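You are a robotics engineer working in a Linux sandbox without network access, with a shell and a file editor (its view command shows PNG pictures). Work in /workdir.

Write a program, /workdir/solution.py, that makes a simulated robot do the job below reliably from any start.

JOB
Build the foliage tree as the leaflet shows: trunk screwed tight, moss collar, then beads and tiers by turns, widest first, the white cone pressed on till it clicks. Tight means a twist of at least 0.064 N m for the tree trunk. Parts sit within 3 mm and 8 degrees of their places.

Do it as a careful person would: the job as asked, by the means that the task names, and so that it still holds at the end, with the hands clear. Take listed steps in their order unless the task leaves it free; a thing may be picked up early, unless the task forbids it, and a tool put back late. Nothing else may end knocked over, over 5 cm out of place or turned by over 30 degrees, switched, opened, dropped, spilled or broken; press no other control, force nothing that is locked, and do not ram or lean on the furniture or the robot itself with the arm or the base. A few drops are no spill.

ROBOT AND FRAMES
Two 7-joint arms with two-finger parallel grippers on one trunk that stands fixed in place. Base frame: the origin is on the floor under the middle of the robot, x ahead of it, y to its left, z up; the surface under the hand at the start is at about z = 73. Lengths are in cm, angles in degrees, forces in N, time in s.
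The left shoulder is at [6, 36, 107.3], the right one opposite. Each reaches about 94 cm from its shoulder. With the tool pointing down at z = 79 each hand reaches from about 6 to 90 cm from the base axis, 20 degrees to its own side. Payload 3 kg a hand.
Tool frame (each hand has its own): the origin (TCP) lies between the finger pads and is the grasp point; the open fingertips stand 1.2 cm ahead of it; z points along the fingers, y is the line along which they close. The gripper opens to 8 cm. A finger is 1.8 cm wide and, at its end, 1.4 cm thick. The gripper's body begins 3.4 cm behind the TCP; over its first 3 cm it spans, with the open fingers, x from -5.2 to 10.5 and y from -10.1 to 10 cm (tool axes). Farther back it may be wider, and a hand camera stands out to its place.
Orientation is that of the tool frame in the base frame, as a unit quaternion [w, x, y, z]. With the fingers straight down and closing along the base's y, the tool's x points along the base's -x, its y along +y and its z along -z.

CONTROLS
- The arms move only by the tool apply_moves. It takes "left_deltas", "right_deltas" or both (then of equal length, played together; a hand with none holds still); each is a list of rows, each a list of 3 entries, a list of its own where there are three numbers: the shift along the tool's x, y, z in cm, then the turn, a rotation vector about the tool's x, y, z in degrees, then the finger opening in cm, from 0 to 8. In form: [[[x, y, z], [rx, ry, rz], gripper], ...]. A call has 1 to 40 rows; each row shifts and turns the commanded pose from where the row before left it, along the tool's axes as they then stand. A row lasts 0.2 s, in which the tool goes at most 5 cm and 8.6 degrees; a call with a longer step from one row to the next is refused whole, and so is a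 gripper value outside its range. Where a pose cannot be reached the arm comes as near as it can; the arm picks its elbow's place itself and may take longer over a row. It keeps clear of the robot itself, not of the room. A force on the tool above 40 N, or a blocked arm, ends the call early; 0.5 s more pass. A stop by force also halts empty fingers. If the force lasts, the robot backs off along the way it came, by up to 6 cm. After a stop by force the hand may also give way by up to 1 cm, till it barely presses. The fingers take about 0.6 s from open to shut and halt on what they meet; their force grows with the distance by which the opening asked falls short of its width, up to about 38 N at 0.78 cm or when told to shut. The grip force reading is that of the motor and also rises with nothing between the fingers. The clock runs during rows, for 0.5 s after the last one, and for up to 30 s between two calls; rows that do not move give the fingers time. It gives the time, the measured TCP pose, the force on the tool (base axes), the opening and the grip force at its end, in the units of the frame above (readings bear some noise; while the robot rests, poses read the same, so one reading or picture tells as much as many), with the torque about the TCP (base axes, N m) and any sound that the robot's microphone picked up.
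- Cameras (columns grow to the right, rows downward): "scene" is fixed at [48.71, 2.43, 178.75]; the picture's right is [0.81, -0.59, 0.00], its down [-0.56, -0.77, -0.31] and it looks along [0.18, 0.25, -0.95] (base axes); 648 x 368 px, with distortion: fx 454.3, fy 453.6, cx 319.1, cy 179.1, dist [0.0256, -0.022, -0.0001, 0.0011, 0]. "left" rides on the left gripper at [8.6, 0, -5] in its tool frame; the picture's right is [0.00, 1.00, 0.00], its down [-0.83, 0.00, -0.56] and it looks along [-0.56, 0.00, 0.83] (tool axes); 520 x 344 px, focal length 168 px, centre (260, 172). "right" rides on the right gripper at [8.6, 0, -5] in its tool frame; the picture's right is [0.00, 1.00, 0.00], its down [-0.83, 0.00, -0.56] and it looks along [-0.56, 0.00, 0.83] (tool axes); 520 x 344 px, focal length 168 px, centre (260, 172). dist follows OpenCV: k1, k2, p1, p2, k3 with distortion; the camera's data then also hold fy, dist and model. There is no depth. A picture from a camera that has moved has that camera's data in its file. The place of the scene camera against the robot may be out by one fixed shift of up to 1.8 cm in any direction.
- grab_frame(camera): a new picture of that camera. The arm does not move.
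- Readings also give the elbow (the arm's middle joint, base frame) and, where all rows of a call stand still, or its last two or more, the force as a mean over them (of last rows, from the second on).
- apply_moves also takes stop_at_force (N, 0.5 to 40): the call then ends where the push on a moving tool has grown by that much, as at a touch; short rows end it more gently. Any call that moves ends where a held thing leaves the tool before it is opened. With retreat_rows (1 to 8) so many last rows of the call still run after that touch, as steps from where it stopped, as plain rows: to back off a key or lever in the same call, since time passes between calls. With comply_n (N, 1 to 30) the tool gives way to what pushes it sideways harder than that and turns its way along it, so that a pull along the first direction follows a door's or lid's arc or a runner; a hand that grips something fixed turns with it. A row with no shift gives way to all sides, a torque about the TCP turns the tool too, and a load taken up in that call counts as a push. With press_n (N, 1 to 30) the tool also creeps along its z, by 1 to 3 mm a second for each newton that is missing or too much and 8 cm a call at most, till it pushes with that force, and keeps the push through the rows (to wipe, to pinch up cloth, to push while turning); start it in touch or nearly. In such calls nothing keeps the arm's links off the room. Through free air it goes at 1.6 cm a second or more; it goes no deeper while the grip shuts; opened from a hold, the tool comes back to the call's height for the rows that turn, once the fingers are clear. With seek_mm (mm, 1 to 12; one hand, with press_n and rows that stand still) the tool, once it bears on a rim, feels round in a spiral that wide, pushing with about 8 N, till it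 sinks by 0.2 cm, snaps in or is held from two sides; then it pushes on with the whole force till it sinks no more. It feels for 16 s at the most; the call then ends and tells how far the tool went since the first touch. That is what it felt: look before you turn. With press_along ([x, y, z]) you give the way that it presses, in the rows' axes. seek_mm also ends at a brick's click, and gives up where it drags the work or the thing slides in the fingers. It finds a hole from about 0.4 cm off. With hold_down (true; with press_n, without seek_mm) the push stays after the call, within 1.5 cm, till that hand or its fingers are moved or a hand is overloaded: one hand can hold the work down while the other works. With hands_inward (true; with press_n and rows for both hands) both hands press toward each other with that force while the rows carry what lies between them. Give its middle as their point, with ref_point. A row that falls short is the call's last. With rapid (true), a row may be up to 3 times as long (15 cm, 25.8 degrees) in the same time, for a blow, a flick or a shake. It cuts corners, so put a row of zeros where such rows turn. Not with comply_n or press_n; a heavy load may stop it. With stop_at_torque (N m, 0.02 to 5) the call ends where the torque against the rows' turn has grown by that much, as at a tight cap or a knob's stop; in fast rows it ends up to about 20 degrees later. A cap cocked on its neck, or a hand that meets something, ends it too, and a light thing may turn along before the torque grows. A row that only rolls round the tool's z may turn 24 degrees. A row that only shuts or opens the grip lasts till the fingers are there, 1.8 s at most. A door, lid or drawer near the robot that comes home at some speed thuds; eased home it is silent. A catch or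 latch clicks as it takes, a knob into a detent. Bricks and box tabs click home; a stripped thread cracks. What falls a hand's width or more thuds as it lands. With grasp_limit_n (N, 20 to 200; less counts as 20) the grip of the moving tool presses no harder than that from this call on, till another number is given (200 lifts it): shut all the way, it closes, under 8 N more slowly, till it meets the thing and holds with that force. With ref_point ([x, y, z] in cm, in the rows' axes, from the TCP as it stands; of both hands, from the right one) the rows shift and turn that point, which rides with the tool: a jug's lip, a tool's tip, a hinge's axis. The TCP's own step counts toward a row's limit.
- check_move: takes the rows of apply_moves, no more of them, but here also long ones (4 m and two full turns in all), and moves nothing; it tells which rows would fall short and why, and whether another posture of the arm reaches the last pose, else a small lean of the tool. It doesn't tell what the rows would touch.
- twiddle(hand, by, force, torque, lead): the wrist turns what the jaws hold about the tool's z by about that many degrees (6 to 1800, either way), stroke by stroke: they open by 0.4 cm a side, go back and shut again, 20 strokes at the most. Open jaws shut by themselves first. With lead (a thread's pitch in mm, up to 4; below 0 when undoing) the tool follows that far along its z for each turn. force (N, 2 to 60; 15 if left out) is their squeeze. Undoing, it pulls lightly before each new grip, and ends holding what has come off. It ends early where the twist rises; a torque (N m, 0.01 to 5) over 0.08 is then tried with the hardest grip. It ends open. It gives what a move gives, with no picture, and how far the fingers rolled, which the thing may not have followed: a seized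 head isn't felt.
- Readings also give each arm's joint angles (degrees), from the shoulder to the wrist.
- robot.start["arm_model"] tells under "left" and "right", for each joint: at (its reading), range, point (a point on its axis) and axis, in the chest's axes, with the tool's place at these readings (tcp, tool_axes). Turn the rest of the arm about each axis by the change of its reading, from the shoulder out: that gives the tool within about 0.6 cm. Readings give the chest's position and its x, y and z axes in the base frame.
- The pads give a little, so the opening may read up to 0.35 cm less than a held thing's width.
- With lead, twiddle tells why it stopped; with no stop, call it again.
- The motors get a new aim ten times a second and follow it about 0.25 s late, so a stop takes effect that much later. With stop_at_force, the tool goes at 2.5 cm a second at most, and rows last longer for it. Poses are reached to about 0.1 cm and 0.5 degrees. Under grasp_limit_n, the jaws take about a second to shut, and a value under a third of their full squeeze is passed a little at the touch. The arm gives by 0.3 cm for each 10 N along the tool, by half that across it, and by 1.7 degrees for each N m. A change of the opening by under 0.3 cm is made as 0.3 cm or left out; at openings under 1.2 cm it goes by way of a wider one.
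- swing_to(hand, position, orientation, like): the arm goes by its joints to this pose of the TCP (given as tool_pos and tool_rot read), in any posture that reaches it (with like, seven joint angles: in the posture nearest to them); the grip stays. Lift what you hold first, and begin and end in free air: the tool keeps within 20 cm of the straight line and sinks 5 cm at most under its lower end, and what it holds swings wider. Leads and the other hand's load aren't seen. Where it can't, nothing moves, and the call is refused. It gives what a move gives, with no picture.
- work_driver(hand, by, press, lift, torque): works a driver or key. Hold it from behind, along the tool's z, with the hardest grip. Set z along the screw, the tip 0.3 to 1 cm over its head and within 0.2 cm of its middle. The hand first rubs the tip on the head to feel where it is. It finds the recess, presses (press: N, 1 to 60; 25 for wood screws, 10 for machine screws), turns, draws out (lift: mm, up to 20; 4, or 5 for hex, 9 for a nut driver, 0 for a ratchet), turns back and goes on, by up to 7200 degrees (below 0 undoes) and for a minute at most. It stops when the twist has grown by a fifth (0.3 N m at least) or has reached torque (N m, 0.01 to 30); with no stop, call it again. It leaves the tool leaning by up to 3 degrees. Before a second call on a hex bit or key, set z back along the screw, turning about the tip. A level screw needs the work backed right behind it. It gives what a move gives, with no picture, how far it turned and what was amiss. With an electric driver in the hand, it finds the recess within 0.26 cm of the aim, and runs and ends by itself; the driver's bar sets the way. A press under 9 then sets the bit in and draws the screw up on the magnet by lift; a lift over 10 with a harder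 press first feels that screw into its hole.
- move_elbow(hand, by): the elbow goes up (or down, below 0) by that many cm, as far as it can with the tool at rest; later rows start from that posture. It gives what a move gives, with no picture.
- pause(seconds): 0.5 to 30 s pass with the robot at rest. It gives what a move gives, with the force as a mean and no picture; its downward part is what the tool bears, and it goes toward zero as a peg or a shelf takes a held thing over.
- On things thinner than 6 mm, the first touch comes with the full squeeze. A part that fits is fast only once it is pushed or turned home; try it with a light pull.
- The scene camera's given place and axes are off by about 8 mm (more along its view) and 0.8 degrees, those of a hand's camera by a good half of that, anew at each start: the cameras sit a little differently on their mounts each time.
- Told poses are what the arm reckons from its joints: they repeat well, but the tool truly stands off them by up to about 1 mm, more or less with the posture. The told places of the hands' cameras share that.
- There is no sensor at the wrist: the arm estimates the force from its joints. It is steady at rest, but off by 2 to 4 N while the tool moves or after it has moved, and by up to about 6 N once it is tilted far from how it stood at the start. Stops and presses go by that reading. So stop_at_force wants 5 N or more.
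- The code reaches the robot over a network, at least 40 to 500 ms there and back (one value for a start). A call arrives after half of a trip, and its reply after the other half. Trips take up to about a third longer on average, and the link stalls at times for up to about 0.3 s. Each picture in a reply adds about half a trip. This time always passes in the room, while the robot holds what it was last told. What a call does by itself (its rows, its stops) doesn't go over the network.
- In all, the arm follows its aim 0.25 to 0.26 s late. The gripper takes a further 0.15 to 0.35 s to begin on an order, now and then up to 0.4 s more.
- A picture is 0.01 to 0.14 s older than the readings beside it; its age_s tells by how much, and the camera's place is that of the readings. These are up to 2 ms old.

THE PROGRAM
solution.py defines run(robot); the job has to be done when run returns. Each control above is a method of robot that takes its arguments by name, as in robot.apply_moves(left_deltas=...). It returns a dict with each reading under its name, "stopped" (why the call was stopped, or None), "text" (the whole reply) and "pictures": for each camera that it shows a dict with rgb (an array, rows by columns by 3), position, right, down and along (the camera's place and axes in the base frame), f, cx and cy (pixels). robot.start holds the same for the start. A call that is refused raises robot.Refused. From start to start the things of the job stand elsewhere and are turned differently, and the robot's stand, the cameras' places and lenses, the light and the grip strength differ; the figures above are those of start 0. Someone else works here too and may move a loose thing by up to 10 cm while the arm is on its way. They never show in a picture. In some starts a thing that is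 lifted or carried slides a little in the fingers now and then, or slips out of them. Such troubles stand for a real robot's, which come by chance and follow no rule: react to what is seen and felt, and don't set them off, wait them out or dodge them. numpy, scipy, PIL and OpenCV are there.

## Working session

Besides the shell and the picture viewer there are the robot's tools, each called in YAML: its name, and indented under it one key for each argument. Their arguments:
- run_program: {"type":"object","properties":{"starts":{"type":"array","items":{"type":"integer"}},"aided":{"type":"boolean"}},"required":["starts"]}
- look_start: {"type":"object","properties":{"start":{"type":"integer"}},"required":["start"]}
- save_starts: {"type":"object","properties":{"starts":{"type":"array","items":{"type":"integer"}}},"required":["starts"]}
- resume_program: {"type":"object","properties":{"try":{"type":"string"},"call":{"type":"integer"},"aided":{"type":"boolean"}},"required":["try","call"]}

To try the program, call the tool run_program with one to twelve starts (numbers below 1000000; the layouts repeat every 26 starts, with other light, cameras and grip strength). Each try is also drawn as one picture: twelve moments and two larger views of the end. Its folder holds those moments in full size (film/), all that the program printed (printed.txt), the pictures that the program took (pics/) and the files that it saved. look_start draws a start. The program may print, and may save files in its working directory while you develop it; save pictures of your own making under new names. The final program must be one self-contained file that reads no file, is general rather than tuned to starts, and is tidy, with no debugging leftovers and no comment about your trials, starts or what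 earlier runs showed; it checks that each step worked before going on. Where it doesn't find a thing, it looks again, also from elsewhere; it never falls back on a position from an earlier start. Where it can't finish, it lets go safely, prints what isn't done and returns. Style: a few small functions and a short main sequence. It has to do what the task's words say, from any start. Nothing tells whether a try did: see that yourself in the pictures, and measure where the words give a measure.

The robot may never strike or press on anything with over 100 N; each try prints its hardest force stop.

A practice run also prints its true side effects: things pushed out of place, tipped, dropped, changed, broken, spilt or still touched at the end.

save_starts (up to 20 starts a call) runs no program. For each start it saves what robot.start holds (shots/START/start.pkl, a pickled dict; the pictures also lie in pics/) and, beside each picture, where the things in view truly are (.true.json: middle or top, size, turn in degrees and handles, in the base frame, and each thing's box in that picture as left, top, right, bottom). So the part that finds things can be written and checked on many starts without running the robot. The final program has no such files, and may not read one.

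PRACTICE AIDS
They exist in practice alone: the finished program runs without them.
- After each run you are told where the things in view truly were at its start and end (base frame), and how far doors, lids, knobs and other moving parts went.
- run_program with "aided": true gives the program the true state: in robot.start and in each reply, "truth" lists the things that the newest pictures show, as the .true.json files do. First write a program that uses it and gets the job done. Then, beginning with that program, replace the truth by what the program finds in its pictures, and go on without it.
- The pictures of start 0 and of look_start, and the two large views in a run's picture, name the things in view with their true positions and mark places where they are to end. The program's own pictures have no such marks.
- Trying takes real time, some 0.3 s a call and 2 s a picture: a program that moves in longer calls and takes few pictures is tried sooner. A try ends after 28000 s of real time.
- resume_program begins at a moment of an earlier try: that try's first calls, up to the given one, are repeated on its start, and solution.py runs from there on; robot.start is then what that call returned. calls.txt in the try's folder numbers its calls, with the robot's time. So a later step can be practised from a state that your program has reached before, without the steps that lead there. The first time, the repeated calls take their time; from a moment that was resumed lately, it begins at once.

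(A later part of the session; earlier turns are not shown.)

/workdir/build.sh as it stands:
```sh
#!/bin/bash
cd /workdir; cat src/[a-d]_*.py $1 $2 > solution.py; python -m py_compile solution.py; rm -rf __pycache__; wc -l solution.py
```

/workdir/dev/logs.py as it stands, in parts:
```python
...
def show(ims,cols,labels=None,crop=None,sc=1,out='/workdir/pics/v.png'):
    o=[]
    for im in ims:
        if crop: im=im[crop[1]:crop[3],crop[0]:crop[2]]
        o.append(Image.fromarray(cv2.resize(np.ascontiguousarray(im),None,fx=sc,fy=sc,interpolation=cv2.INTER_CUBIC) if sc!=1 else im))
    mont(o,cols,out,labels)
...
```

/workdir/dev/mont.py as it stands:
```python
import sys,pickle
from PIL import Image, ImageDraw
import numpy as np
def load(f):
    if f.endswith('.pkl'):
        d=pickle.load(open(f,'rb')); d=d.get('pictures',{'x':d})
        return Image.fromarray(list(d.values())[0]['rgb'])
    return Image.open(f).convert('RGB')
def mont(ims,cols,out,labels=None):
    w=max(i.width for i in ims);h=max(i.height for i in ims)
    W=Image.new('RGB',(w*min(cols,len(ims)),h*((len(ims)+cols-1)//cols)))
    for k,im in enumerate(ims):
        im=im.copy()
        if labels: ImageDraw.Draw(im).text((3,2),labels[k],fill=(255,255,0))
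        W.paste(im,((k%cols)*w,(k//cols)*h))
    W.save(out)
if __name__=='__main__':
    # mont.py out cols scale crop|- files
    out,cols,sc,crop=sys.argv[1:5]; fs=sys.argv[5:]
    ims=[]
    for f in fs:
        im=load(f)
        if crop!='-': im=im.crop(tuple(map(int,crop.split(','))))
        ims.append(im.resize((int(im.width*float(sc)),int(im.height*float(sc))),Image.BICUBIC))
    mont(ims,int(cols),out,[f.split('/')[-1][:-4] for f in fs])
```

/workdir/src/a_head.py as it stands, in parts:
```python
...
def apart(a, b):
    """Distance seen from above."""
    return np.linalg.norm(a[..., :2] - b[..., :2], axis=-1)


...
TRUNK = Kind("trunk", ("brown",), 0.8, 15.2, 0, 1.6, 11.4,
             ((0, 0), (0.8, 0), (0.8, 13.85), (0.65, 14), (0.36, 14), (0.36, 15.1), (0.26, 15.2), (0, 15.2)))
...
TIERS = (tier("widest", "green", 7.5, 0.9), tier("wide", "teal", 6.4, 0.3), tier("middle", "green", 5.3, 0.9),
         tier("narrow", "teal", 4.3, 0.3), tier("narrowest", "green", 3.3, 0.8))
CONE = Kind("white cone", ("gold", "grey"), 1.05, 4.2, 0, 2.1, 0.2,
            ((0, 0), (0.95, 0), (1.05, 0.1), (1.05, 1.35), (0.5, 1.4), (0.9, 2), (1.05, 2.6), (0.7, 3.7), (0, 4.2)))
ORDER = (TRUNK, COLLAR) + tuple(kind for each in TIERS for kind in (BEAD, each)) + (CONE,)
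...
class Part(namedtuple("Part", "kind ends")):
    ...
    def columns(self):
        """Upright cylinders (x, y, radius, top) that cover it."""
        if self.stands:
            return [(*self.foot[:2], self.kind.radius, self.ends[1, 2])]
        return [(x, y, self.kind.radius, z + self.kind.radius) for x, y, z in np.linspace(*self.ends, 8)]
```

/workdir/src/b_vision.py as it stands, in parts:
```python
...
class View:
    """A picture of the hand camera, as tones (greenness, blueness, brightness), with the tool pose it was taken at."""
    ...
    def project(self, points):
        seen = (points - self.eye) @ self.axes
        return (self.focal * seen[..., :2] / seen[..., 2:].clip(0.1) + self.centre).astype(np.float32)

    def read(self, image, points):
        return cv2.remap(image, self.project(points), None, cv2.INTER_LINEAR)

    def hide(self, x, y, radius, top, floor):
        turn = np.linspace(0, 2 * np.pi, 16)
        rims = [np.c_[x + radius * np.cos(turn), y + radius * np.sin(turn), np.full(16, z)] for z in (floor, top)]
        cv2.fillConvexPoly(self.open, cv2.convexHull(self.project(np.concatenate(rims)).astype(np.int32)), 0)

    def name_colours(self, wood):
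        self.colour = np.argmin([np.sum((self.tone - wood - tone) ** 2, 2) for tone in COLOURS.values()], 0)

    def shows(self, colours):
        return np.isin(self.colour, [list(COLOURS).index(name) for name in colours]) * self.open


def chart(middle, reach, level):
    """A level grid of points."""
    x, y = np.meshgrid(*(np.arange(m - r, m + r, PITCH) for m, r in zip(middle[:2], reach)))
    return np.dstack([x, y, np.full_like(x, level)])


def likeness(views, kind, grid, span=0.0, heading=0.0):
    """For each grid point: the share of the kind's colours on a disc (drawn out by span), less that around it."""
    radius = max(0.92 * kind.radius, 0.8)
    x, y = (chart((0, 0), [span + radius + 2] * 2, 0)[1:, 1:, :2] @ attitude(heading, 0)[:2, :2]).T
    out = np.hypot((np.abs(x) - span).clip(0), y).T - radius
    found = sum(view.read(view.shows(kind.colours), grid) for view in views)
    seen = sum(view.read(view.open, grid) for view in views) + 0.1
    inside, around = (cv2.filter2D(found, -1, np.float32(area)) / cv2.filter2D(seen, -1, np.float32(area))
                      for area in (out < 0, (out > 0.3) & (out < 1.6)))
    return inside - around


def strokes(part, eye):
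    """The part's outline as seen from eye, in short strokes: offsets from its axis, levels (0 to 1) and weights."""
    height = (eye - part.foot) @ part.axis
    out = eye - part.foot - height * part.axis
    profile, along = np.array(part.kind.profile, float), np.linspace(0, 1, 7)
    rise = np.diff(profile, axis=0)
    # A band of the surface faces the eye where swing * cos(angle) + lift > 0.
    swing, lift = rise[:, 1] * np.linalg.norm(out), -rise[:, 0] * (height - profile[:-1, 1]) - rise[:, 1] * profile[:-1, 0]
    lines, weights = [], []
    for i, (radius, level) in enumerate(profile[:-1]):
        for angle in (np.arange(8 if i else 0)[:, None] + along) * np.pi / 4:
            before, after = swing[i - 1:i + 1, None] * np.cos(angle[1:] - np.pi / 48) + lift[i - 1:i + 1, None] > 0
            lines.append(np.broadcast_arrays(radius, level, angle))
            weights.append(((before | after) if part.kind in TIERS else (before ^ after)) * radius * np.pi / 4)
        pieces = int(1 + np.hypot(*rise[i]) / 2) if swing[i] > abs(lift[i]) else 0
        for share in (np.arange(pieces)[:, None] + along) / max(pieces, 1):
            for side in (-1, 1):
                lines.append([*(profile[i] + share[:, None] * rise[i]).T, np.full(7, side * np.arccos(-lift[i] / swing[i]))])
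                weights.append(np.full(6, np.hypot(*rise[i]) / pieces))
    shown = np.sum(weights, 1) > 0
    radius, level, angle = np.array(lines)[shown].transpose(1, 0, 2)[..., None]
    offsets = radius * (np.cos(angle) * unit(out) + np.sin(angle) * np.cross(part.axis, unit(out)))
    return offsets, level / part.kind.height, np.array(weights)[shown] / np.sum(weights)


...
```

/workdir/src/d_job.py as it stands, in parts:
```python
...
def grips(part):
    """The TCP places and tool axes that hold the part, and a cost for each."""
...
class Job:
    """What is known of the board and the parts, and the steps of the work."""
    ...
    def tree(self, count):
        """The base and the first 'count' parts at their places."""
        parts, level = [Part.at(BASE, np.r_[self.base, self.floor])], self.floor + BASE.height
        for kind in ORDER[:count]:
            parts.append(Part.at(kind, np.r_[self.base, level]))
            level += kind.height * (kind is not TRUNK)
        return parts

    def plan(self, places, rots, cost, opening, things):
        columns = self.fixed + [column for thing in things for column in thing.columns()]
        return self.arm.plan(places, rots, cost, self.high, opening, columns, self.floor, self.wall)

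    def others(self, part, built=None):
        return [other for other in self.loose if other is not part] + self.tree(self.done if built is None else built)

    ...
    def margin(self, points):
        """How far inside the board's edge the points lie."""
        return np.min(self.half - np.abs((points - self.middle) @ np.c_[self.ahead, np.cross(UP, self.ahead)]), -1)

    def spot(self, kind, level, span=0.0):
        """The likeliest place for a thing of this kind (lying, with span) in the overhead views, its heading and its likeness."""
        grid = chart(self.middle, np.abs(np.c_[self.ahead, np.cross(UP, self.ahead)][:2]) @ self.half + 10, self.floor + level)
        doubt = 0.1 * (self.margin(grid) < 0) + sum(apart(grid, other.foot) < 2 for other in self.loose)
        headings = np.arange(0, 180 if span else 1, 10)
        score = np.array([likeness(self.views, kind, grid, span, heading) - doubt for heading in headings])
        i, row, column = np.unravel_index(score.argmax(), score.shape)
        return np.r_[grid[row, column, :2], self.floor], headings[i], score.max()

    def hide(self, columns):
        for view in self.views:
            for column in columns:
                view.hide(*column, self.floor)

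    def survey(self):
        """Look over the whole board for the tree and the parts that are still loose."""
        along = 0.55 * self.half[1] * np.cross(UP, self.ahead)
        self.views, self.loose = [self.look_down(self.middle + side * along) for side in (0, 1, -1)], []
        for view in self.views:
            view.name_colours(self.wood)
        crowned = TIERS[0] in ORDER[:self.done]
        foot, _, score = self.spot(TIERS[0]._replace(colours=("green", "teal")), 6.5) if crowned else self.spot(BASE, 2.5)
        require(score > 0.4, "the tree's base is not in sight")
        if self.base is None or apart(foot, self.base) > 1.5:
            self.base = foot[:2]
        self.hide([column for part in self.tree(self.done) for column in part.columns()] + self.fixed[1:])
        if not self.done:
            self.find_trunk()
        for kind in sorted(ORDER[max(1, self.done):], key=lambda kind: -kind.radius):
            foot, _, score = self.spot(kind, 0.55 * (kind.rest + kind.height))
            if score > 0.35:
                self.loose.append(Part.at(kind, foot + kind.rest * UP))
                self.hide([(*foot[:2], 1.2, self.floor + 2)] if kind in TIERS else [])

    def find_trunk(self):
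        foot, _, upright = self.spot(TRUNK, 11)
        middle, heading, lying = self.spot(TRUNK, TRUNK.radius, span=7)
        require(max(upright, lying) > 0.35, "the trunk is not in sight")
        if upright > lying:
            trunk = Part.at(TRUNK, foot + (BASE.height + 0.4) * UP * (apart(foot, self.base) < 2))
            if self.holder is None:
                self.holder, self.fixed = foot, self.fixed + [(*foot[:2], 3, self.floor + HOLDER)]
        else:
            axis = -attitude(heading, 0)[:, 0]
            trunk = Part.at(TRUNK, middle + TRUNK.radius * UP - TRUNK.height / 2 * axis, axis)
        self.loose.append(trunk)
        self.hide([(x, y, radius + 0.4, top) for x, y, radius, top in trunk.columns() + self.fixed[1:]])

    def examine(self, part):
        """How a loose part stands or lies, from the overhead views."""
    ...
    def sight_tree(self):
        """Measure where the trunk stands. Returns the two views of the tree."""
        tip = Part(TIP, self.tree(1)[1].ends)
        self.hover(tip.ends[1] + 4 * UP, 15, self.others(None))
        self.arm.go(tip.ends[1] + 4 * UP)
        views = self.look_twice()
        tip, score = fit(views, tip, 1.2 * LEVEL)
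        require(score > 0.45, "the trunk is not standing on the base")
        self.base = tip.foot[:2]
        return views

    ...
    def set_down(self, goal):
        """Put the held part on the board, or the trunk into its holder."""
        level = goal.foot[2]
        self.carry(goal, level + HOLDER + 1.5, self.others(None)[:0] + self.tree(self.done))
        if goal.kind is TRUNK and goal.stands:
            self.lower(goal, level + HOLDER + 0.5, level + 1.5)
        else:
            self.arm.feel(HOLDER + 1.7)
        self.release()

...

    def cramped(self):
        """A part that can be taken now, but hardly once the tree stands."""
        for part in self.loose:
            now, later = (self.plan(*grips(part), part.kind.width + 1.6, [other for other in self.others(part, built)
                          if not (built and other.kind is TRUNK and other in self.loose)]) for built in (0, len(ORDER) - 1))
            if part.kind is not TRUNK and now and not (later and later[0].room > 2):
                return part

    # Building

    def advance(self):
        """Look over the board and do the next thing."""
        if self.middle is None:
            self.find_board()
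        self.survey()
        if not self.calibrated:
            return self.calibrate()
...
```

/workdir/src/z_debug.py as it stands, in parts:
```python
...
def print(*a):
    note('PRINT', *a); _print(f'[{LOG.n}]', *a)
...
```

```bash
cd /workdir; ./build.sh src/z_debug.py; python - <<'E'
import importlib.util,sys
spec=importlib.util.spec_from_file_location('s','solution.py'); m=importlib.util.module_from_spec(spec); spec.loader.exec_module(m); print('ok')
E
cat dev/logs.py; rm -rf __pycache__
```

```text
858 solution.py
ok
import pickle,glob,cv2,numpy as np,sys
sys.path.insert(0,'/workdir/dev')
from mont import mont
from PIL import Image
from scipy.spatial.transform import Rotation
np.set_printoptions(precision=2,suppress=True,linewidth=200)
NAMES = {"moss collar": "collar", "spacer bead": "bead", "white cone topper": "topper", "tree trunk": "trunk", "concrete tree base": "base",
         **{k + " tier": k for k in ("widest", "wide", "middle", "narrow", "narrowest")}}
def load(run):
    d=pickle.load(open(glob.glob(f'/workdir/runs/*{run}/log.pkl')[-1],'rb'))
    for e in d['log']:
        e['pic']['rgb']=cv2.imdecode(e['pic']['rgb'],cv2.IMREAD_COLOR)
        h=e['cam'] if e['cam']!='scene' else 'left'
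        e['pos']=np.array(e['state'][h+'_tool_pos']); e['rot']=Rotation.from_quat(np.roll(e['state'][h+'_tool_rot'],-1)).as_matrix(); e['gap']=e['state'][h+'_finger_gap']
        e['things']=[dict(kind=NAMES[t['name']],p=np.array(t['centre']),tilt=t['tilt'],z=t['foot_top_z'],yaw=t['yaw']) for t in e['truth'] or [] if t['name'] in NAMES]
    return d['log']
def show(ims,cols,labels=None,crop=None,sc=1,out='/workdir/pics/v.png'):
    o=[]
    for im in ims:
        if crop: im=im[crop[1]:crop[3],crop[0]:crop[2]]
        o.append(Image.fromarray(cv2.resize(np.ascontiguousarray(im),None,fx=sc,fy=sc,interpolation=cv2.INTER_CUBIC) if sc!=1 else im))
    mont(o,cols,out,labels)
_load=load
def load(run):
    L=_load(run)
    H=[e for e in L if e['cam']=='left']
    A=np.concatenate([np.c_[e['rot'],np.eye(3)] for e in H]); y=np.concatenate([e['pic']['position']-e['pos'] for e in H])
    x,*_=np.linalg.lstsq(A,y,rcond=None)
    for e in H: e['pic']['position']=np.array(e['pic']['position'])-x[3:]
    return L
```

run_program:
  starts: [101]
  aided: true

```text
start 101: the program crashed; ended at 86 s after 56 calls; force stops 0; side effects: none; picture: runs/012_start101/film.png
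truly, at the start (base frame, cm): moss collar middle [67.2, 40.0, 74.6], turned -90.0 degrees; spacer bead middle [79.7, 33.3, 74.7], turned -90.0 degrees; widest tier middle [82.7, 58.0, 75.2], turned -90.0 degrees; spacer bead middle [79.6, 27.5, 74.7], turned -90.0 degrees; wide tier middle [83.7, -3.5, 74.9], turned -90.0 degrees; spacer bead middle [79.7, 21.7, 74.7], turned -90.0 degrees; middle tier middle [81.7, 11.3, 75.2], turned -90.0 degrees; spacer bead middle [70.2, 9.0, 74.7], turned -90.0 degrees; narrow tier middle [79.7, 42.7, 74.9], turned -90.0 degrees; spacer bead middle [72.3, 3.0, 74.7], turned -90.0 degrees; narrowest tier middle [69.2, 50.0, 75.2], turned -90.0 degrees; tree trunk middle [67.7, 16.0, 81.7], turned -90.0 degrees; white cone topper middle [85.4, 30.5, 76.2], turned -90.0 degrees; concrete tree base middle [67.7, 27.5, 76.8], turned -90.0 degrees
truly, at the end (base frame, cm): moss collar middle [67.2, 40.0, 74.6], turned -90.0 degrees; spacer bead middle [79.7, 33.3, 74.7], turned -90.0 degrees; widest tier middle [82.7, 58.0, 75.2], turned -90.0 degrees; spacer bead middle [79.6, 27.5, 74.7], turned -90.0 degrees; wide tier middle [83.7, -3.5, 74.9], turned -90.0 degrees; spacer bead middle [79.7, 21.7, 74.7], turned -90.0 degrees; middle tier middle [81.7, 11.3, 75.2], turned -90.0 degrees; spacer bead middle [70.2, 9.0, 74.7], turned -90.0 degrees; narrow tier middle [79.7, 42.7, 74.9], turned -90.0 degrees; spacer bead middle [72.3, 3.0, 74.7], turned -90.0 degrees; narrowest tier middle [69.2, 50.0, 75.2], turned -90.0 degrees; tree trunk middle [67.7, 16.0, 81.7], turned -90.0 degrees; white cone topper middle [85.4, 30.5, 76.2], turned -90.0 degrees; concrete tree base middle [67.7, 27.5, 76.8], turned -90.0 degrees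; tree board middle [76.2, 27.5, 75.0], turned -90.0 degrees
Traceback (most recent call last):
  File "solution.py", line 856, in run
    try: _run(LOG)
         ~~~~^^^^^
  File "solution.py", line 763, in run
    job.advance()
    ~~~~~~~~~~~^^
  File "solution.py", line 686, in advance
    cramped = None if self.done else self.cramped()
                                     ~~~~~~~~~~~~^^
  File "solution.py", line 672, in cramped
    now, later = (self.plan(*grips(part), part.kind.width + 1.6, [other for other in self.others(part, built)
    ^^^^^^^^^^
  File "solution.py", line 673, in <genexpr>
    if not (built and other.kind is TRUNK and other in self.loose)]) for built in (0, len(ORDER) - 1))
                                              ^^^^^^^^^^^^^^^^^^^
ValueError: The truth value of an array with more than one element is ambiguous. Use a.any() or a.all()
```

```bash
cd /workdir; cut -c1-260 runs/012_start101/notes.txt
```

```text
  #1 3s apply  [41.97, -41.95, 108.27] gap 7.99 F [-1.4, 0.3, -2.6] q [12, -35, -19, 149, -12, 65, 1] 
  #2 7s swing nd_board/look_down/hover [58.09, 26.05, 103.14] gap 7.99 F [3.2, 3.3, 2.1] q [19, -9, -10, 146, -24, 14, -150] 
  #3 9s pause find_board/look_down [58.05, 26.02, 103.15] gap 7.99 F [3.3, 3.3, 2.0] q [19, -9, -10, 146, -24, 14, -150] 
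  #5 10s swing nd_board/look_down/hover [62.4, 27.45, 103.08] gap 7.99 F [2.8, 2.6, 2.1] q [20, -2, -13, 139, -16, 14, -158] 
  #6 11s pause find_board/look_down [62.38, 27.48, 103.07] gap 7.99 F [2.6, 2.5, 2.4] q [20, -2, -13, 139, -17, 14, -158] 
BOARD [76.36 27.72  0.  ] [16.   40.87] [1. 0. 0.] [-0.39 -0.3   2.57]
  #8 13s swing survey/look_down/hover [62.34, 27.68, 103.06] gap 7.99 F [2.5, 2.0, 2.5] q [20, -2, -13, 139, -16, 14, -158] 
  #9 14s pause survey/look_down [62.34, 27.68, 103.06] gap 7.99 F [2.5, 2.1, 2.5] q [20, -2, -13, 139, -16, 14, -158] 
  #11 17s swing survey/look_down/hover [62.34, 50.24, 103.09] gap 7.99 F [3.1, 1.3, 3.4] q [10, -1, -24, 138, 3, 13, -185] 
  #12 18s pause survey/look_down [62.37, 50.23, 103.11] gap 7.99 F [3.2, 1.7, 3.5] q [10, -1, -24, 138, 3, 13, -185] 
  #14 21s swing survey/look_down/hover [62.37, 5.23, 103.12] gap 7.99 F [3.7, 3.6, 2.4] q [18, 10, 12, 121, -36, 28, -122] 
  #15 22s pause survey/look_down [62.37, 5.24, 103.12] gap 7.99 F [3.6, 3.6, 2.3] q [18, 10, 12, 121, -36, 28, -122] 
SURVEY done=0 pic4 base(67.9,27.8):0.68 trunk(67.9,15.8):0.67 trunk(68.1,16.1):0.43 widest ti(82.9,58.8):0.53 wide tier(84.1,-3.4):0.65 middle ti(82.9,56.8):0.55 narrow ti(83.1,-1.7):0.53 narrowest(69.4,49.8):0.62 moss coll(67.4,40.1):0.85 bead(72.4,3.1):0.61 
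FIT calibrate moss collar pic4 score 0.89 foot [67.25 40.03 74.  ] moved [-0.11 -0.07 -0.1 ] axis [0. 0. 1.] err [0.05 0.03] top -0.10 tilt 0
  #17 27s swing calibrate [67.26, 39.93, 103.09] gap 7.99 F [0.4, 0.5, 2.8] q [-1, 13, -3, 107, 1, 59, -76] 
  #18 29s apply calibrate [67.19, 40.15, 91.4] gap 7.99 F [2.8, 1.2, 1.3] q [-4, 22, 0, 112, 0, 46, -75] 
  #19 30s pause calibrate [67.16, 40.18, 91.43] gap 7.99 F [2.8, 1.7, 1.8] q [-4, 22, 0, 113, 0, 46, -75] 
  #21 32s apply calibrate [62.52, 38.46, 82.39] gap 7.99 F [1.8, 1.4, 1.5] q [-3, 26, 1, 124, 0, 30, -74] 
  #22 33s pause calibrate [62.54, 38.48, 82.39] gap 7.99 F [1.8, 1.4, 1.5] q [-3, 26, 1, 124, 0, 30, -74] 
  #24 35s apply calibrate [72.08, 41.57, 82.4] gap 7.99 F [1.2, 3.1, 1.2] q [-5, 39, 0, 100, -1, 41, -76] 
  #25 36s pause calibrate [72.02, 41.53, 82.46] gap 7.99 F [1.4, 3.2, 0.8] q [-5, 38, 0, 101, -1, 40, -76] 
  #27 38s apply calibrate [67.26, 40.08, 78.38] gap 7.99 F [2.0, 1.5, 2.7] q [-5, 37, 1, 112, -1, 31, -75] 
  #28 39s pause calibrate [67.25, 40.06, 78.36] gap 7.99 F [1.9, 1.8, 2.7] q [-5, 37, 1, 112, -1, 31, -75] 
  #30 42s apply calibrate [67.14, 40.09, 103.02] gap 7.99 F [0.9, 0.4, 1.8] q [-6, 13, 2, 108, 0, 59, -76] 
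  #31 46s swing calibrate [67.22, 40.02, 103.12] gap 7.99 F [2.4, 1.5, 0.2] q [7, 15, -14, 105, 15, 63, 70] 
  #32 48s apply calibrate [67.19, 40.0, 91.58] gap 7.99 F [2.4, 0.6, 1.9] q [6, 24, -13, 110, 20, 50, 65] 
  #33 49s pause calibrate [67.18, 40.0, 91.56] gap 7.99 F [2.5, 0.7, 1.8] q [6, 24, -13, 110, 20, 50, 65] 
  #35 51s apply calibrate [72.25, 39.43, 82.55] gap 7.99 F [1.5, 2.8, 1.0] q [5, 40, -12, 98, 24, 47, 63] 
  #36 52s pause calibrate [72.19, 39.48, 82.53] gap 7.99 F [1.5, 3.2, 1.2] q [5, 40, -12, 98, 24, 47, 63] 
  #38 54s apply calibrate [62.38, 40.48, 82.44] gap 7.99 F [-0.2, -0.2, 0.1] q [6, 27, -12, 121, 26, 37, 58] 
  #39 56s pause calibrate [62.39, 40.48, 82.46] gap 7.99 F [-0.2, -0.2, 0.0] q [6, 27, -12, 121, 26, 37, 58] 
  #41 57s apply calibrate [67.29, 40.07, 78.55] gap 7.99 F [1.4, 2.3, 2.2] q [5, 38, -10, 109, 27, 38, 59] 
  #42 58s pause calibrate [67.25, 40.05, 78.52] gap 7.99 F [1.4, 2.2, 2.1] q [5, 38, -10, 109, 27, 38, 58] 
  #44 64s apply calibrate [67.27, 40.16, 75.49] gap 7.99 F [2.5, 0.7, 2.7] q [4, 42, -9, 108, 28, 35, 57] stopped in row 25 (left hand): the force on the tool changed by as muc
  #45 66s pause calibrate [67.27, 40.16, 75.49] gap 7.99 F [2.3, 0.5, 2.7] q [4, 42, -9, 108, 28, 35, 57] 
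  #46 67s apply calibrate [67.34, 40.18, 80.43] gap 7.99 F [0.5, 1.6, 1.5] q [5, 36, -11, 110, 26, 39, 59] 
MOUNT [ 8.77 -0.16 -5.16] [-0.25 -0.18  0.1 ] worst 1.5 floor 74.15
  #47 70s apply survey/look_down/hover [67.4, 40.19, 103.2] gap 7.99 F [2.6, 1.8, 0.0] q [8, 15, -16, 105, 16, 63, 69] 
  #48 76s swing survey/look_down/hover [62.42, 27.68, 103.16] gap 7.99 F [3.7, 2.6, 2.7] q [6, -2, 2, 139, -16, 14, -158] 
  #49 77s pause survey/look_down [62.43, 27.69, 103.15] gap 7.99 F [3.7, 2.5, 2.7] q [6, -2, 2, 139, -16, 14, -158] 
  #51 79s swing survey/look_down/hover [62.43, 50.2, 103.09] gap 7.99 F [4.3, 2.4, 3.8] q [-3, -1, -11, 137, 4, 13, -186] 
  #52 80s pause survey/look_down [62.44, 50.18, 103.1] gap 7.99 F [3.6, 2.9, 3.5] q [-3, -1, -11, 137, 4, 13, -186] 
  #54 84s swing survey/look_down/hover [62.37, 5.29, 103.15] gap 7.99 F [5.4, 1.4, 2.5] q [18, 10, 12, 121, -36, 28, -122] 
  #55 85s pause survey/look_down [62.36, 5.28, 103.14] gap 7.99 F [5.4, 1.9, 2.7] q [18, 10, 12, 121, -36, 28, -122] 
SURVEY done=0 pic15 base(67.9,27.8):0.67 trunk(67.9,15.6):0.73 trunk(67.9,13.3):0.33 widest ti(83.1,58.8):0.52 wide tier(83.9,-3.7):0.66 middle ti(82.9,56.8):0.55 narrow ti(83.4,-1.7):0.55 narrowest(69.4,49.8):0.62 moss coll(67.1,40.1):0.85 bead(72.1,3.1):0.54
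Traceback (most recent call last):
  File "solution.py", line 856, in run
    try: _run(LOG)
         ~~~~^^^^^
  File "solution.py", line 763, in run
    job.advance()
    ~~~~~~~~~~~^^
  File "solution.py", line 686, in advance
    cramped = None if self.done else self.cramped()
                                     ~~~~~~~~~~~~^^
  File "solution.py", line 672, in cramped
    now, later = (self.plan(*grips(part), part.kind.width + 1.6, [other for other in self.others(part, built)
    ^^^^^^^^^^
  File "solution.py", line 673, in <genexpr>
    if not (built and other.kind is TRUNK and other in self.loose)]) for built in (0, len(ORDER) - 1))
                                              ^^^^^^^^^^^^^^^^^^^
ValueError: The truth value of an array with more than one element is ambiguous. Use a.any() or a.all()

CPU 3.4456586079999996
```

```bash
cd /workdir; cat > dev/rep.py <<'E'
import pickle,glob,cv2,numpy as np,sys,types
sys.path.insert(0,'/workdir/dev')
from logs import show
from scipy.spatial.transform import Rotation
np.set_printoptions(precision=2,suppress=True,linewidth=200)
S=types.ModuleType('S'); sys.modules['S']=S
exec(compile(''.join(open(f).read() for f in sorted(glob.glob('/workdir/src/[a-d]_*.py'))),'S','exec'),S.__dict__)
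NAMES = {"moss collar": "moss collar", "spacer bead": "bead", "white cone topper": "white cone", "tree trunk": "trunk", "concrete tree base": "base",
          **{k + " tier": k + " tier" for k in ("widest", "wide", "middle", "narrow", "narrowest")}}
KINDS={k.name:k for k in (S.BASE,)+S.ORDER}
def load(run):
    d=pickle.load(open(sorted(glob.glob(f'/workdir/runs/*{run}*/log.pkl'))[-1],'rb'))
    for e in d['log']:
        e['pic']['rgb']=cv2.imdecode(e['pic']['rgb'],cv2.IMREAD_COLOR)
        h='left'
        e['pos']=np.array(e['state'][h+'_tool_pos']); e['rot']=Rotation.from_quat(np.roll(e['state'][h+'_tool_rot'],-1)).as_matrix(); e['gap']=e['state'][h+'_finger_gap']
        e['things']=[dict(kind=NAMES[t['name']],p=np.array(t['centre']),tilt=t['tilt'],z=t['foot_top_z'],yaw=t['yaw']) for t in e['truth'] or [] if t['name'] in NAMES]
    return d
def view(e,mount=None): return S.View(e['pic'],e['pos'],e['rot'],e['mount'] if mount is None else mount)
PAL=np.array([(230,200,150),(120,100,80),(60,110,200),(150,255,0),(0,120,0),(0,220,200),(170,170,170),(130,50,0),(255,200,0),(255,0,255),(255,255,255)],np.uint8)
def draw(rgb,v,part,col=(255,0,0),sc=1):
    off,lev,w=S.strokes(part,v.eye)
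    px=v.project(part.foot+lev*(part.ends[1]-part.foot)+off)
    for l,ww in zip(px,w):
        for a,b,x in zip(l[:-1],l[1:],ww):
            if x>0: cv2.circle(rgb,tuple(int(round(c*16)) for c in ((a+b)/2+0.5)*sc-0.5),12,col,-1,cv2.LINE_AA,4)
    return rgb
def zoom(e,v,parts,half=60,sc=3,cols=((255,0,0),(0,0,255),(255,255,0))):
    im=cv2.resize(e['pic']['rgb'],None,fx=sc,fy=sc,interpolation=cv2.INTER_CUBIC)
    for p,c in zip(parts,cols): draw(im,v,p,c,sc)
    c=(v.project(parts[0].ends.mean(0))*sc).astype(int)
    im=cv2.copyMakeBorder(im,*[half*sc]*4,cv2.BORDER_CONSTANT)
    return im[max(c[1],0):c[1]+2*half*sc,max(c[0],0):c[0]+2*half*sc]
E
python - <<'E'
import sys; sys.path.insert(0,'/workdir/dev')
from rep import *
d=load('012_start101'); L=d['log']
ims=[]
for e in L[13:16]:
    v=view(e); v.name_colours(np.array([-0.39,-0.3,2.57]))
    ims+= [e['pic']['rgb'], (PAL[v.colour]*(0.4+0.6*v.open[...,None])).astype(np.uint8)]
show(ims,2,sc=1.6)
E
```

```text
(no output)
```

View /workdir/pics/v.png

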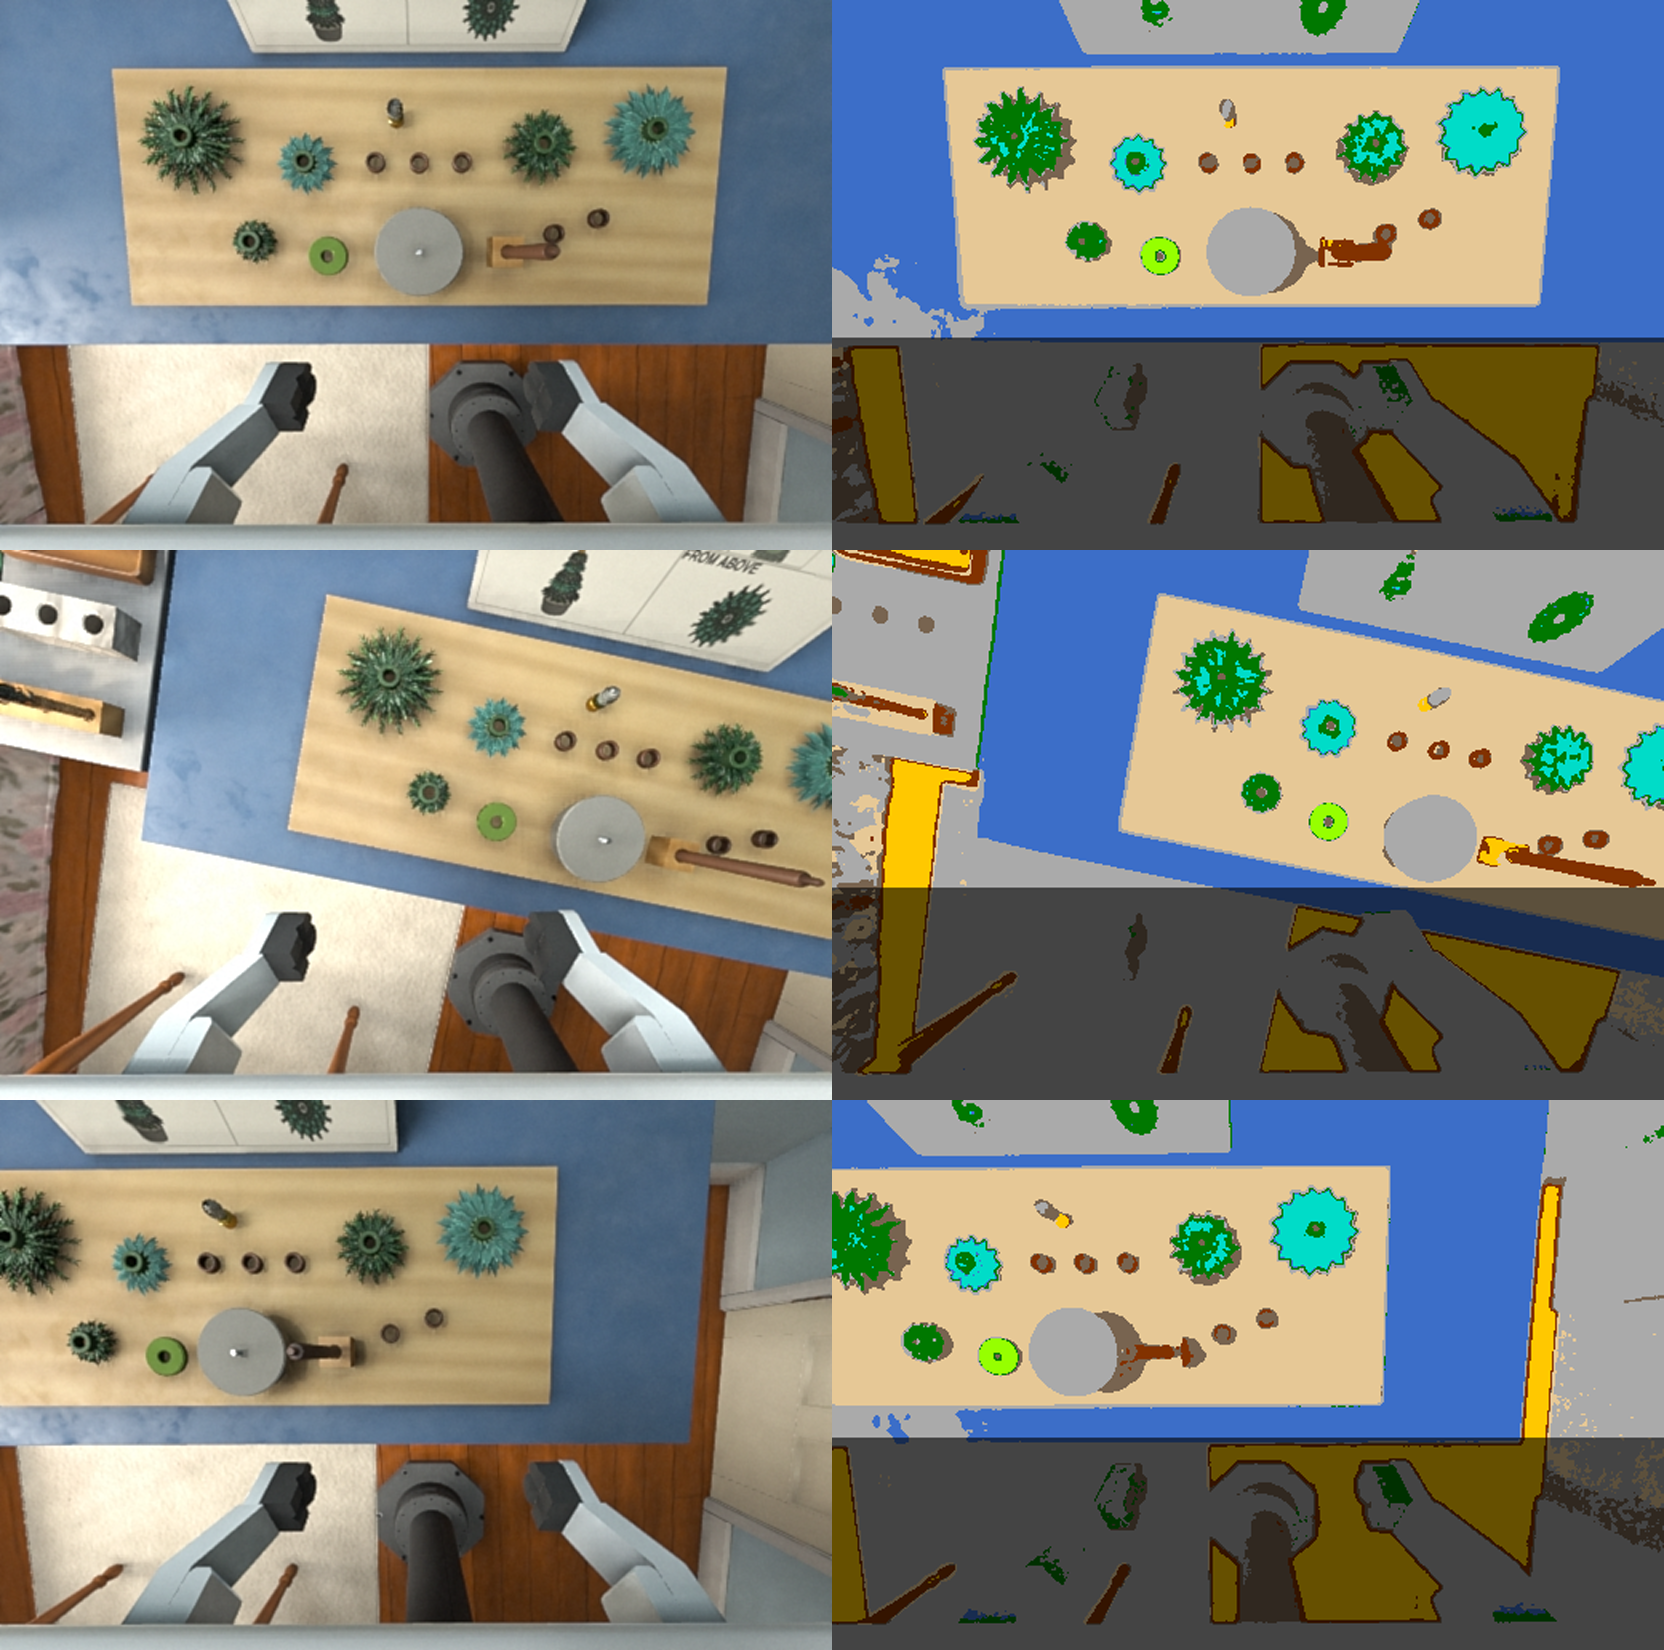

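```bash
cd /workdir; python - <<'E'
import re
s=open('src/d_job.py').read()
s=s.replace("""        doubt = 0.1 * (self.margin(grid) < 0) + sum(apart(grid, other.foot) < 2 for other in self.loose)
""","""        taken = sum(apart(grid, other.foot) < (other.kind.radius if kind in TIERS else 2) for other in self.loose)
        doubt = 0.1 * (self.margin(grid) < 0) + 0.5 * taken
""")
a=s.index("    def cramped(self):"); b=s.index("    # Building")
s=s[:a]+'''    def cramped(self):
        """A part that can be taken now, but hardly once the tree stands."""
        rings = [part for part in self.loose if part.kind is not TRUNK]
        for part in rings:
            built = max(i for i, kind in enumerate(ORDER) if kind is part.kind)
            now, later = (self.plan(*grips(part), part.kind.width + 1.6, things) for things in
                          (self.others(part), [other for other in rings if other is not part] + self.tree(built)))
            if now and not (later and later[0].room > 2):
                return part

'''+s[b:]
s=s.replace("self.others(None)[:0] + self.tree(self.done))","self.others(None))")
open('src/d_job.py','w').write(s)
E
cat >> dev/rep.py <<'E'
def fake_job(d,e):
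    st=pickle.load(open('/workdir/shots/1/start.pkl','rb'))
    st={**st,**d['start']}
    r=types.SimpleNamespace(start={**pickle.load(open('/workdir/shots/1/start.pkl','rb'))})
    j=S.Job(r); j.arm.state=e['state']; j.arm.mount=e['mount']; j.floor=e['floor']; j.done=e['done']
    j.middle,j.half=np.array([76.2,27.5,0]),np.array([16,41.]); 
    n=0.45*S.UP-0.89*j.ahead; j.wall=np.r_[n,-n@(j.middle+(j.half[0]+2)*j.ahead+(j.floor-1)*S.UP)]
    return j
def wood_of(e):
    v=view(e); g=S.chart((76.2,27.5),(15,40),74.1); t=v.read(v.tone,g)
    m=(np.linalg.norm((t-S.WOOD)*[1,1,.3],axis=2)<0.33)&(v.read(v.open,g)>.9)
    return np.median(t[m],0)
def survey(d,i,verbose=True):
    L=d['log']; j=fake_job(d,L[i]); j.wood=wood_of(L[1]); it=iter(L[i-2:i+1])
    if j.done: j.base=np.array([67.7,27.5]); j.holder=np.array([67.7,16,74.1]); j.fixed+=[(67.7,16,3,77.1)]
    j.look_down=lambda m: view(next(it))
    sp=j.spot; out=[]
    def spot(k,*a,**kw):
        r=sp(k,*a,**kw); out.append(f'{k.name[:9]}({r[0][0]:.1f},{r[0][1]:.1f}):{r[2]:.2f}'); return r
    j.spot=spot; j.survey()
    if verbose: print(*out)
    return j
E
python - <<'E'
import sys,time; sys.path.insert(0,'/workdir/dev')
from rep import *
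d=load('012_start101'); j=survey(d,15)
for p in list(j.loose):
    t=time.time(); q=j.examine(p); tr=min((x for x in d['log'][15]['things'] if x['kind']==p.kind.name),key=lambda x:S.apart(x['p'],q.foot))
    rings=[x for x in j.loose if x.kind is not S.TRUNK and x is not q]
    built = max(i for i, kind in enumerate(S.ORDER) if kind is q.kind)
    now,later=(j.plan(*S.grips(q),q.kind.width+1.6,th) for th in (j.others(q),rings+j.tree(built)))
    print(p.kind.name,q.foot,q.axis,'err',(q.ends.mean(0)-tr['p'])[:2],'now',now and round(now[0].room,1),'later',later and round(later[0].room,1),'%.1fs'%(time.time()-t))
E
```

```text
base(67.7,28.0):0.66 trunk(67.7,15.2):0.66 trunk(68.0,16.2):0.44 widest ti(83.0,58.8):0.52 wide tier(84.0,-3.5):0.66 middle ti(81.5,11.8):0.41 narrow ti(79.5,42.5):0.48 narrowest(69.5,50.0):0.62 moss coll(67.2,40.0):0.86 bead(79.7,21.8):0.55 bead(72.2,3.0):0.55 bead(79.7,27.5):0.53 bead(70.5,9.0):0.53 bead(79.7,33.2):0.46 white con(70.2,23.2):0.50
trunk [67.66 16.28 74.15] [0. 0. 1.] err [-0.04  0.28] now 12.7 later 12.7 0.3s
widest tier [82.57 57.98 75.05] [0. 0. 1.] err [-0.13 -0.02] now 6.1 later 6.1 0.2s
wide tier [83.81 -3.55 74.45] [0. 0. 1.] err [ 0.11 -0.05] now 3.1 later 3.1 0.2s
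middle tier [81.68 11.41 75.05] [0. 0. 1.] err [-0.02  0.11] now 2.9 later 4.8 0.2s
narrow tier [79.64 42.77 74.45] [0. 0. 1.] err [-0.06  0.07] now 4.5 later 4.3 0.2s
narrowest tier [69.15 50.   74.95] [0. 0. 1.] err [-0.05 -0.  ] now 5.0 later 4.6 0.2s
moss collar [67.18 40.02 74.15] [0. 0. 1.] err [-0.02  0.02] now 3.3 later 3.2 0.2s
bead [79.72 21.65 74.15] [0. 0. 1.] err [ 0.02 -0.05] now 2.9 later 0.9 0.2s
bead [72.24  3.02 74.15] [0. 0. 1.] err [-0.06  0.02] now 3.1 later 3.1 0.2s
bead [79.65 27.43 74.15] [0. 0. 1.] err [ 0.05 -0.07] now 3.1 later 1.8 0.2s
bead [70.21  8.99 74.15] [0. 0. 1.] err [ 0.01 -0.01] now 2.8 later 2.9 0.2s
bead [79.7  33.29 74.15] [0. 0. 1.] err [-0.   -0.01] now 3.2 later 2.3 0.2s
white cone [67.34 21.02 76.46] [0.92 0.39 0.  ] err [-16.11  -8.65] now [] later [] 1.4s
```

```bash
cd /workdir; python - <<'E'
s=open('src/b_vision.py').read()
a=s.index("    found = sum(view.read(view.shows"); b=s.index("def strokes")
s=s[:a]+'''    seen = sum(view.read(view.open, grid) for view in views)
    share = sum(view.read(view.shows(kind.colours), grid) for view in views) / np.maximum(seen, 1)
    inside, around = out < 0, (out > 0.3) & (out < 1.6)
    return cv2.filter2D(share, -1, inside / inside.sum() - around / around.sum())


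'''+s[b:]
s=s.replace('''    def hide(self, x, y, radius, top, floor):
''','''    def hide(self, x, y, radius, top, floor):
''')
open('src/b_vision.py','w').write(s)
s=open('src/d_job.py').read()
s=s.replace('''            for column in columns:
                view.hide(*column, self.floor)''','''            for x, y, radius, top in columns:
                view.hide(x, y, radius + 0.5, top, self.floor)''')
s=s.replace("self.hide([(x, y, radius + 0.4, top) for x, y, radius, top in trunk.columns() + self.fixed[1:]])","self.hide(trunk.columns() + self.fixed[1:])")
s=s.replace("""                self.hide([(*foot[:2], 1.2, self.floor + 2)] if kind in TIERS else [])
""","""                self.hide([(*foot[:2], 0.8, self.floor + 2)] if kind in TIERS else [])
""")
open('src/d_job.py','w').write(s)
E
python - <<'E'
import sys,time; sys.path.insert(0,'/workdir/dev')
from rep import *
d=load('012_start101'); j=survey(d,15)
j=survey(d,4)
g=S.chart((76,27.5),(20,45),74.1)
ims=[]
for k,lev in ((S.CONE,2.3),(S.CONE,1.2),(S.CONE._replace(colours=('gold',)),0.7),(S.BEAD,0.66),(S.TIERS[2],1.3),(S.TIERS[2]._replace(colours=('green','teal')),1.3)):
    g[...,2]=74.1+lev
    l=S.likeness(j.views,k,g); ims.append(np.repeat((l.clip(0,1)*255).astype(np.uint8).T[::-1,::-1,None],3,2)); print(l.max(),g.reshape(-1,3)[l.argmax()])
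show(ims,2,sc=2)
E
```

```text
base(67.7,28.0):0.69 trunk(67.7,24.0):0.83 trunk(68.0,13.5):0.45 widest ti(82.5,57.2):0.51 wide tier(83.5,-3.0):0.67 middle ti(81.5,11.8):0.43 narrow ti(79.5,42.5):0.49 narrowest(69.5,50.0):0.64 moss coll(67.2,40.0):0.88 bead(79.7,21.8):0.57 bead(72.2,3.0):0.56 bead(79.7,27.5):0.55 bead(67.7,14.2):0.54 bead(79.7,33.2):0.48 white con(54.5,62.5):0.56
base(68.0,28.0):0.70 trunk(68.0,24.0):0.83 trunk(68.2,13.2):0.45 widest ti(82.7,57.5):0.53 wide tier(84.0,-3.0):0.67 middle ti(81.7,11.8):0.43 narrow ti(79.5,42.8):0.50 narrowest(69.5,49.8):0.64 moss coll(67.2,40.0):0.87 bead(72.5,3.0):0.62 bead(79.7,27.5):0.59 bead(68.0,14.2):0.54 bead(80.0,21.8):0.54 bead(68.0,17.0):0.47 white con(54.7,61.0):0.53
0.50475365 [93.75 19.25 76.4 ]
0.45720384 [85.   30.25 75.3 ]
0.5255219 [85.25 30.5  74.8 ]
0.61797446 [72.5   3.   74.76]
0.6001052 [82.75 58.   75.4 ]
0.7195363 [83.75 -2.75 75.4 ]
```

View /workdir/pics/v.png

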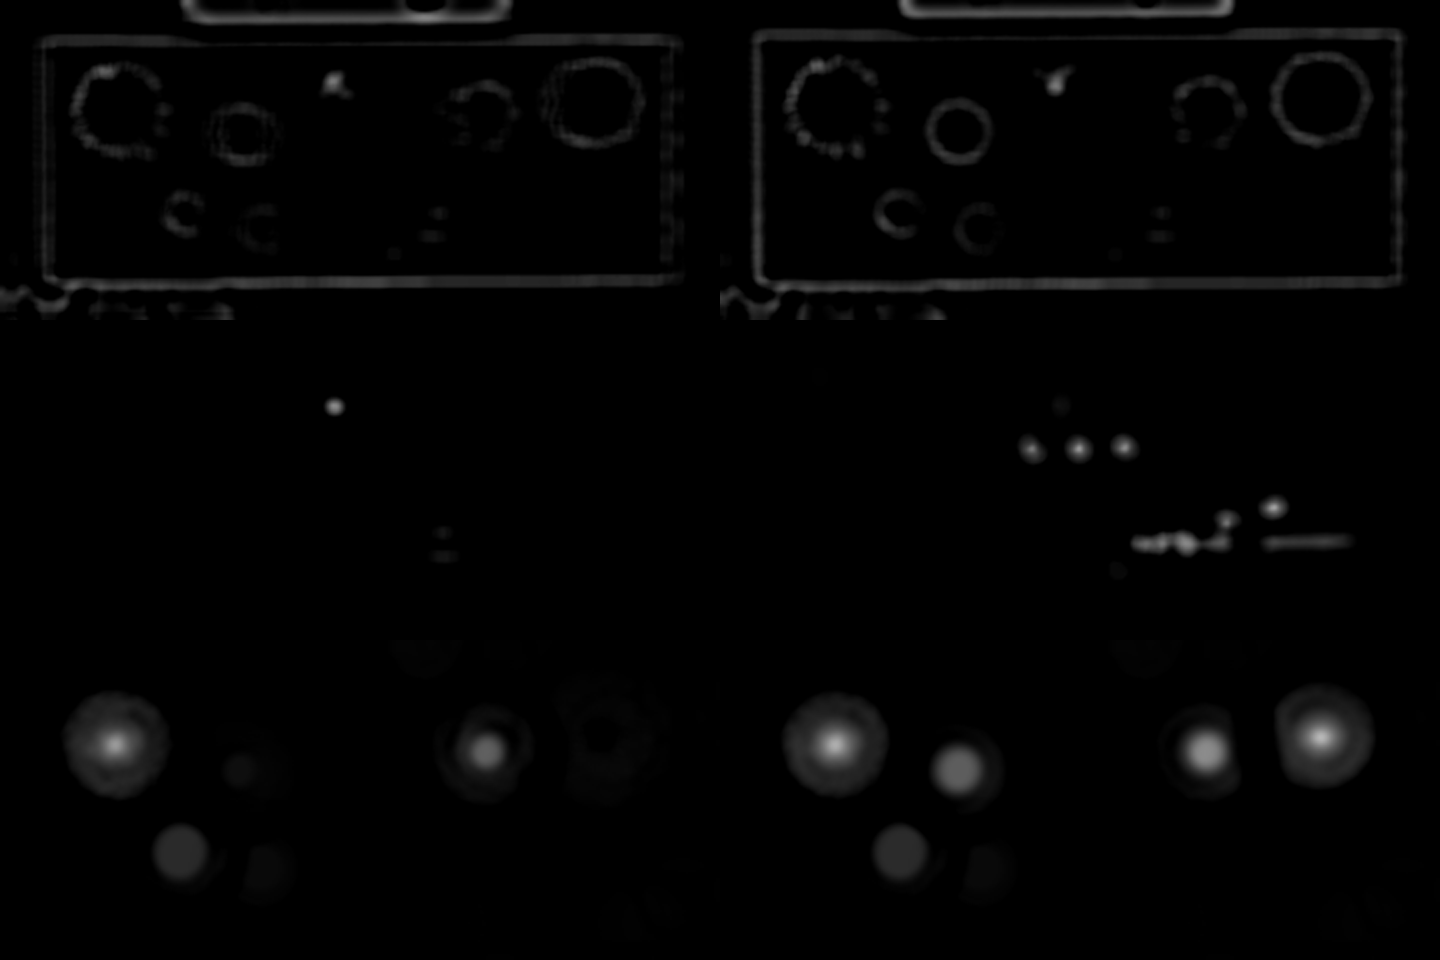

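```bash
cd /workdir; python - <<'E'
import sys,time,pickle; sys.path.insert(0,'/workdir/dev')
import logs
from rep import *
M=pickle.load(open('dev/mounts.pkl','rb')); print(type(M), list(M.items())[:1] if isinstance(M,dict) else M[:1])
L=logs.load('011_start101')
for i,e in enumerate(L[:14]): print(i,e['tag'],e['cam'],e['pos'],e['rot'][:,2])
E
```

```text
<class 'dict'> [(101, array([-0.16, -0.09, -0.06,  0.22, -0.01, -0.13]))]
0 survey left [ 64.07  49.99 106.09] [-0. -0. -1.]
1 survey left [ 64.09   6.07 105.82] [ 0.  0. -1.]
2 survey left [ 63.94  28.   106.05] [ 0. -0. -1.]
3 high 0 -30 left [65.68 27.45 95.02] [ 0.5   0.   -0.87]
4 high 0 0 left [65.72 27.56 94.95] [ 0. -0. -1.]
5 high -90 0 left [65.71 27.55 94.93] [ 0.  0. -1.]
6 high -170 0 left [65.72 27.57 95.09] [-0.  0. -1.]
7 high -170 30 left [65.68 27.59 94.96] [ 0.49  0.08 -0.87]
8 high -90 0 left [65.71 27.41 94.96] [-0.  0. -1.]
9 high 0 0 left [65.68 27.5  94.96] [ 0. -0. -1.]
10 high 80 0 left [65.73 27.55 94.97] [-0. -0. -1.]
11 low 0 -30 left [67.18 40.2  81.07] [ 0.5   0.   -0.87]
12 low 0 0 left [67.18 39.97 80.98] [-0.01  0.   -1.  ]
13 low -90 0 left [67.2  39.98 80.98] [ 0. -0. -1.]
```

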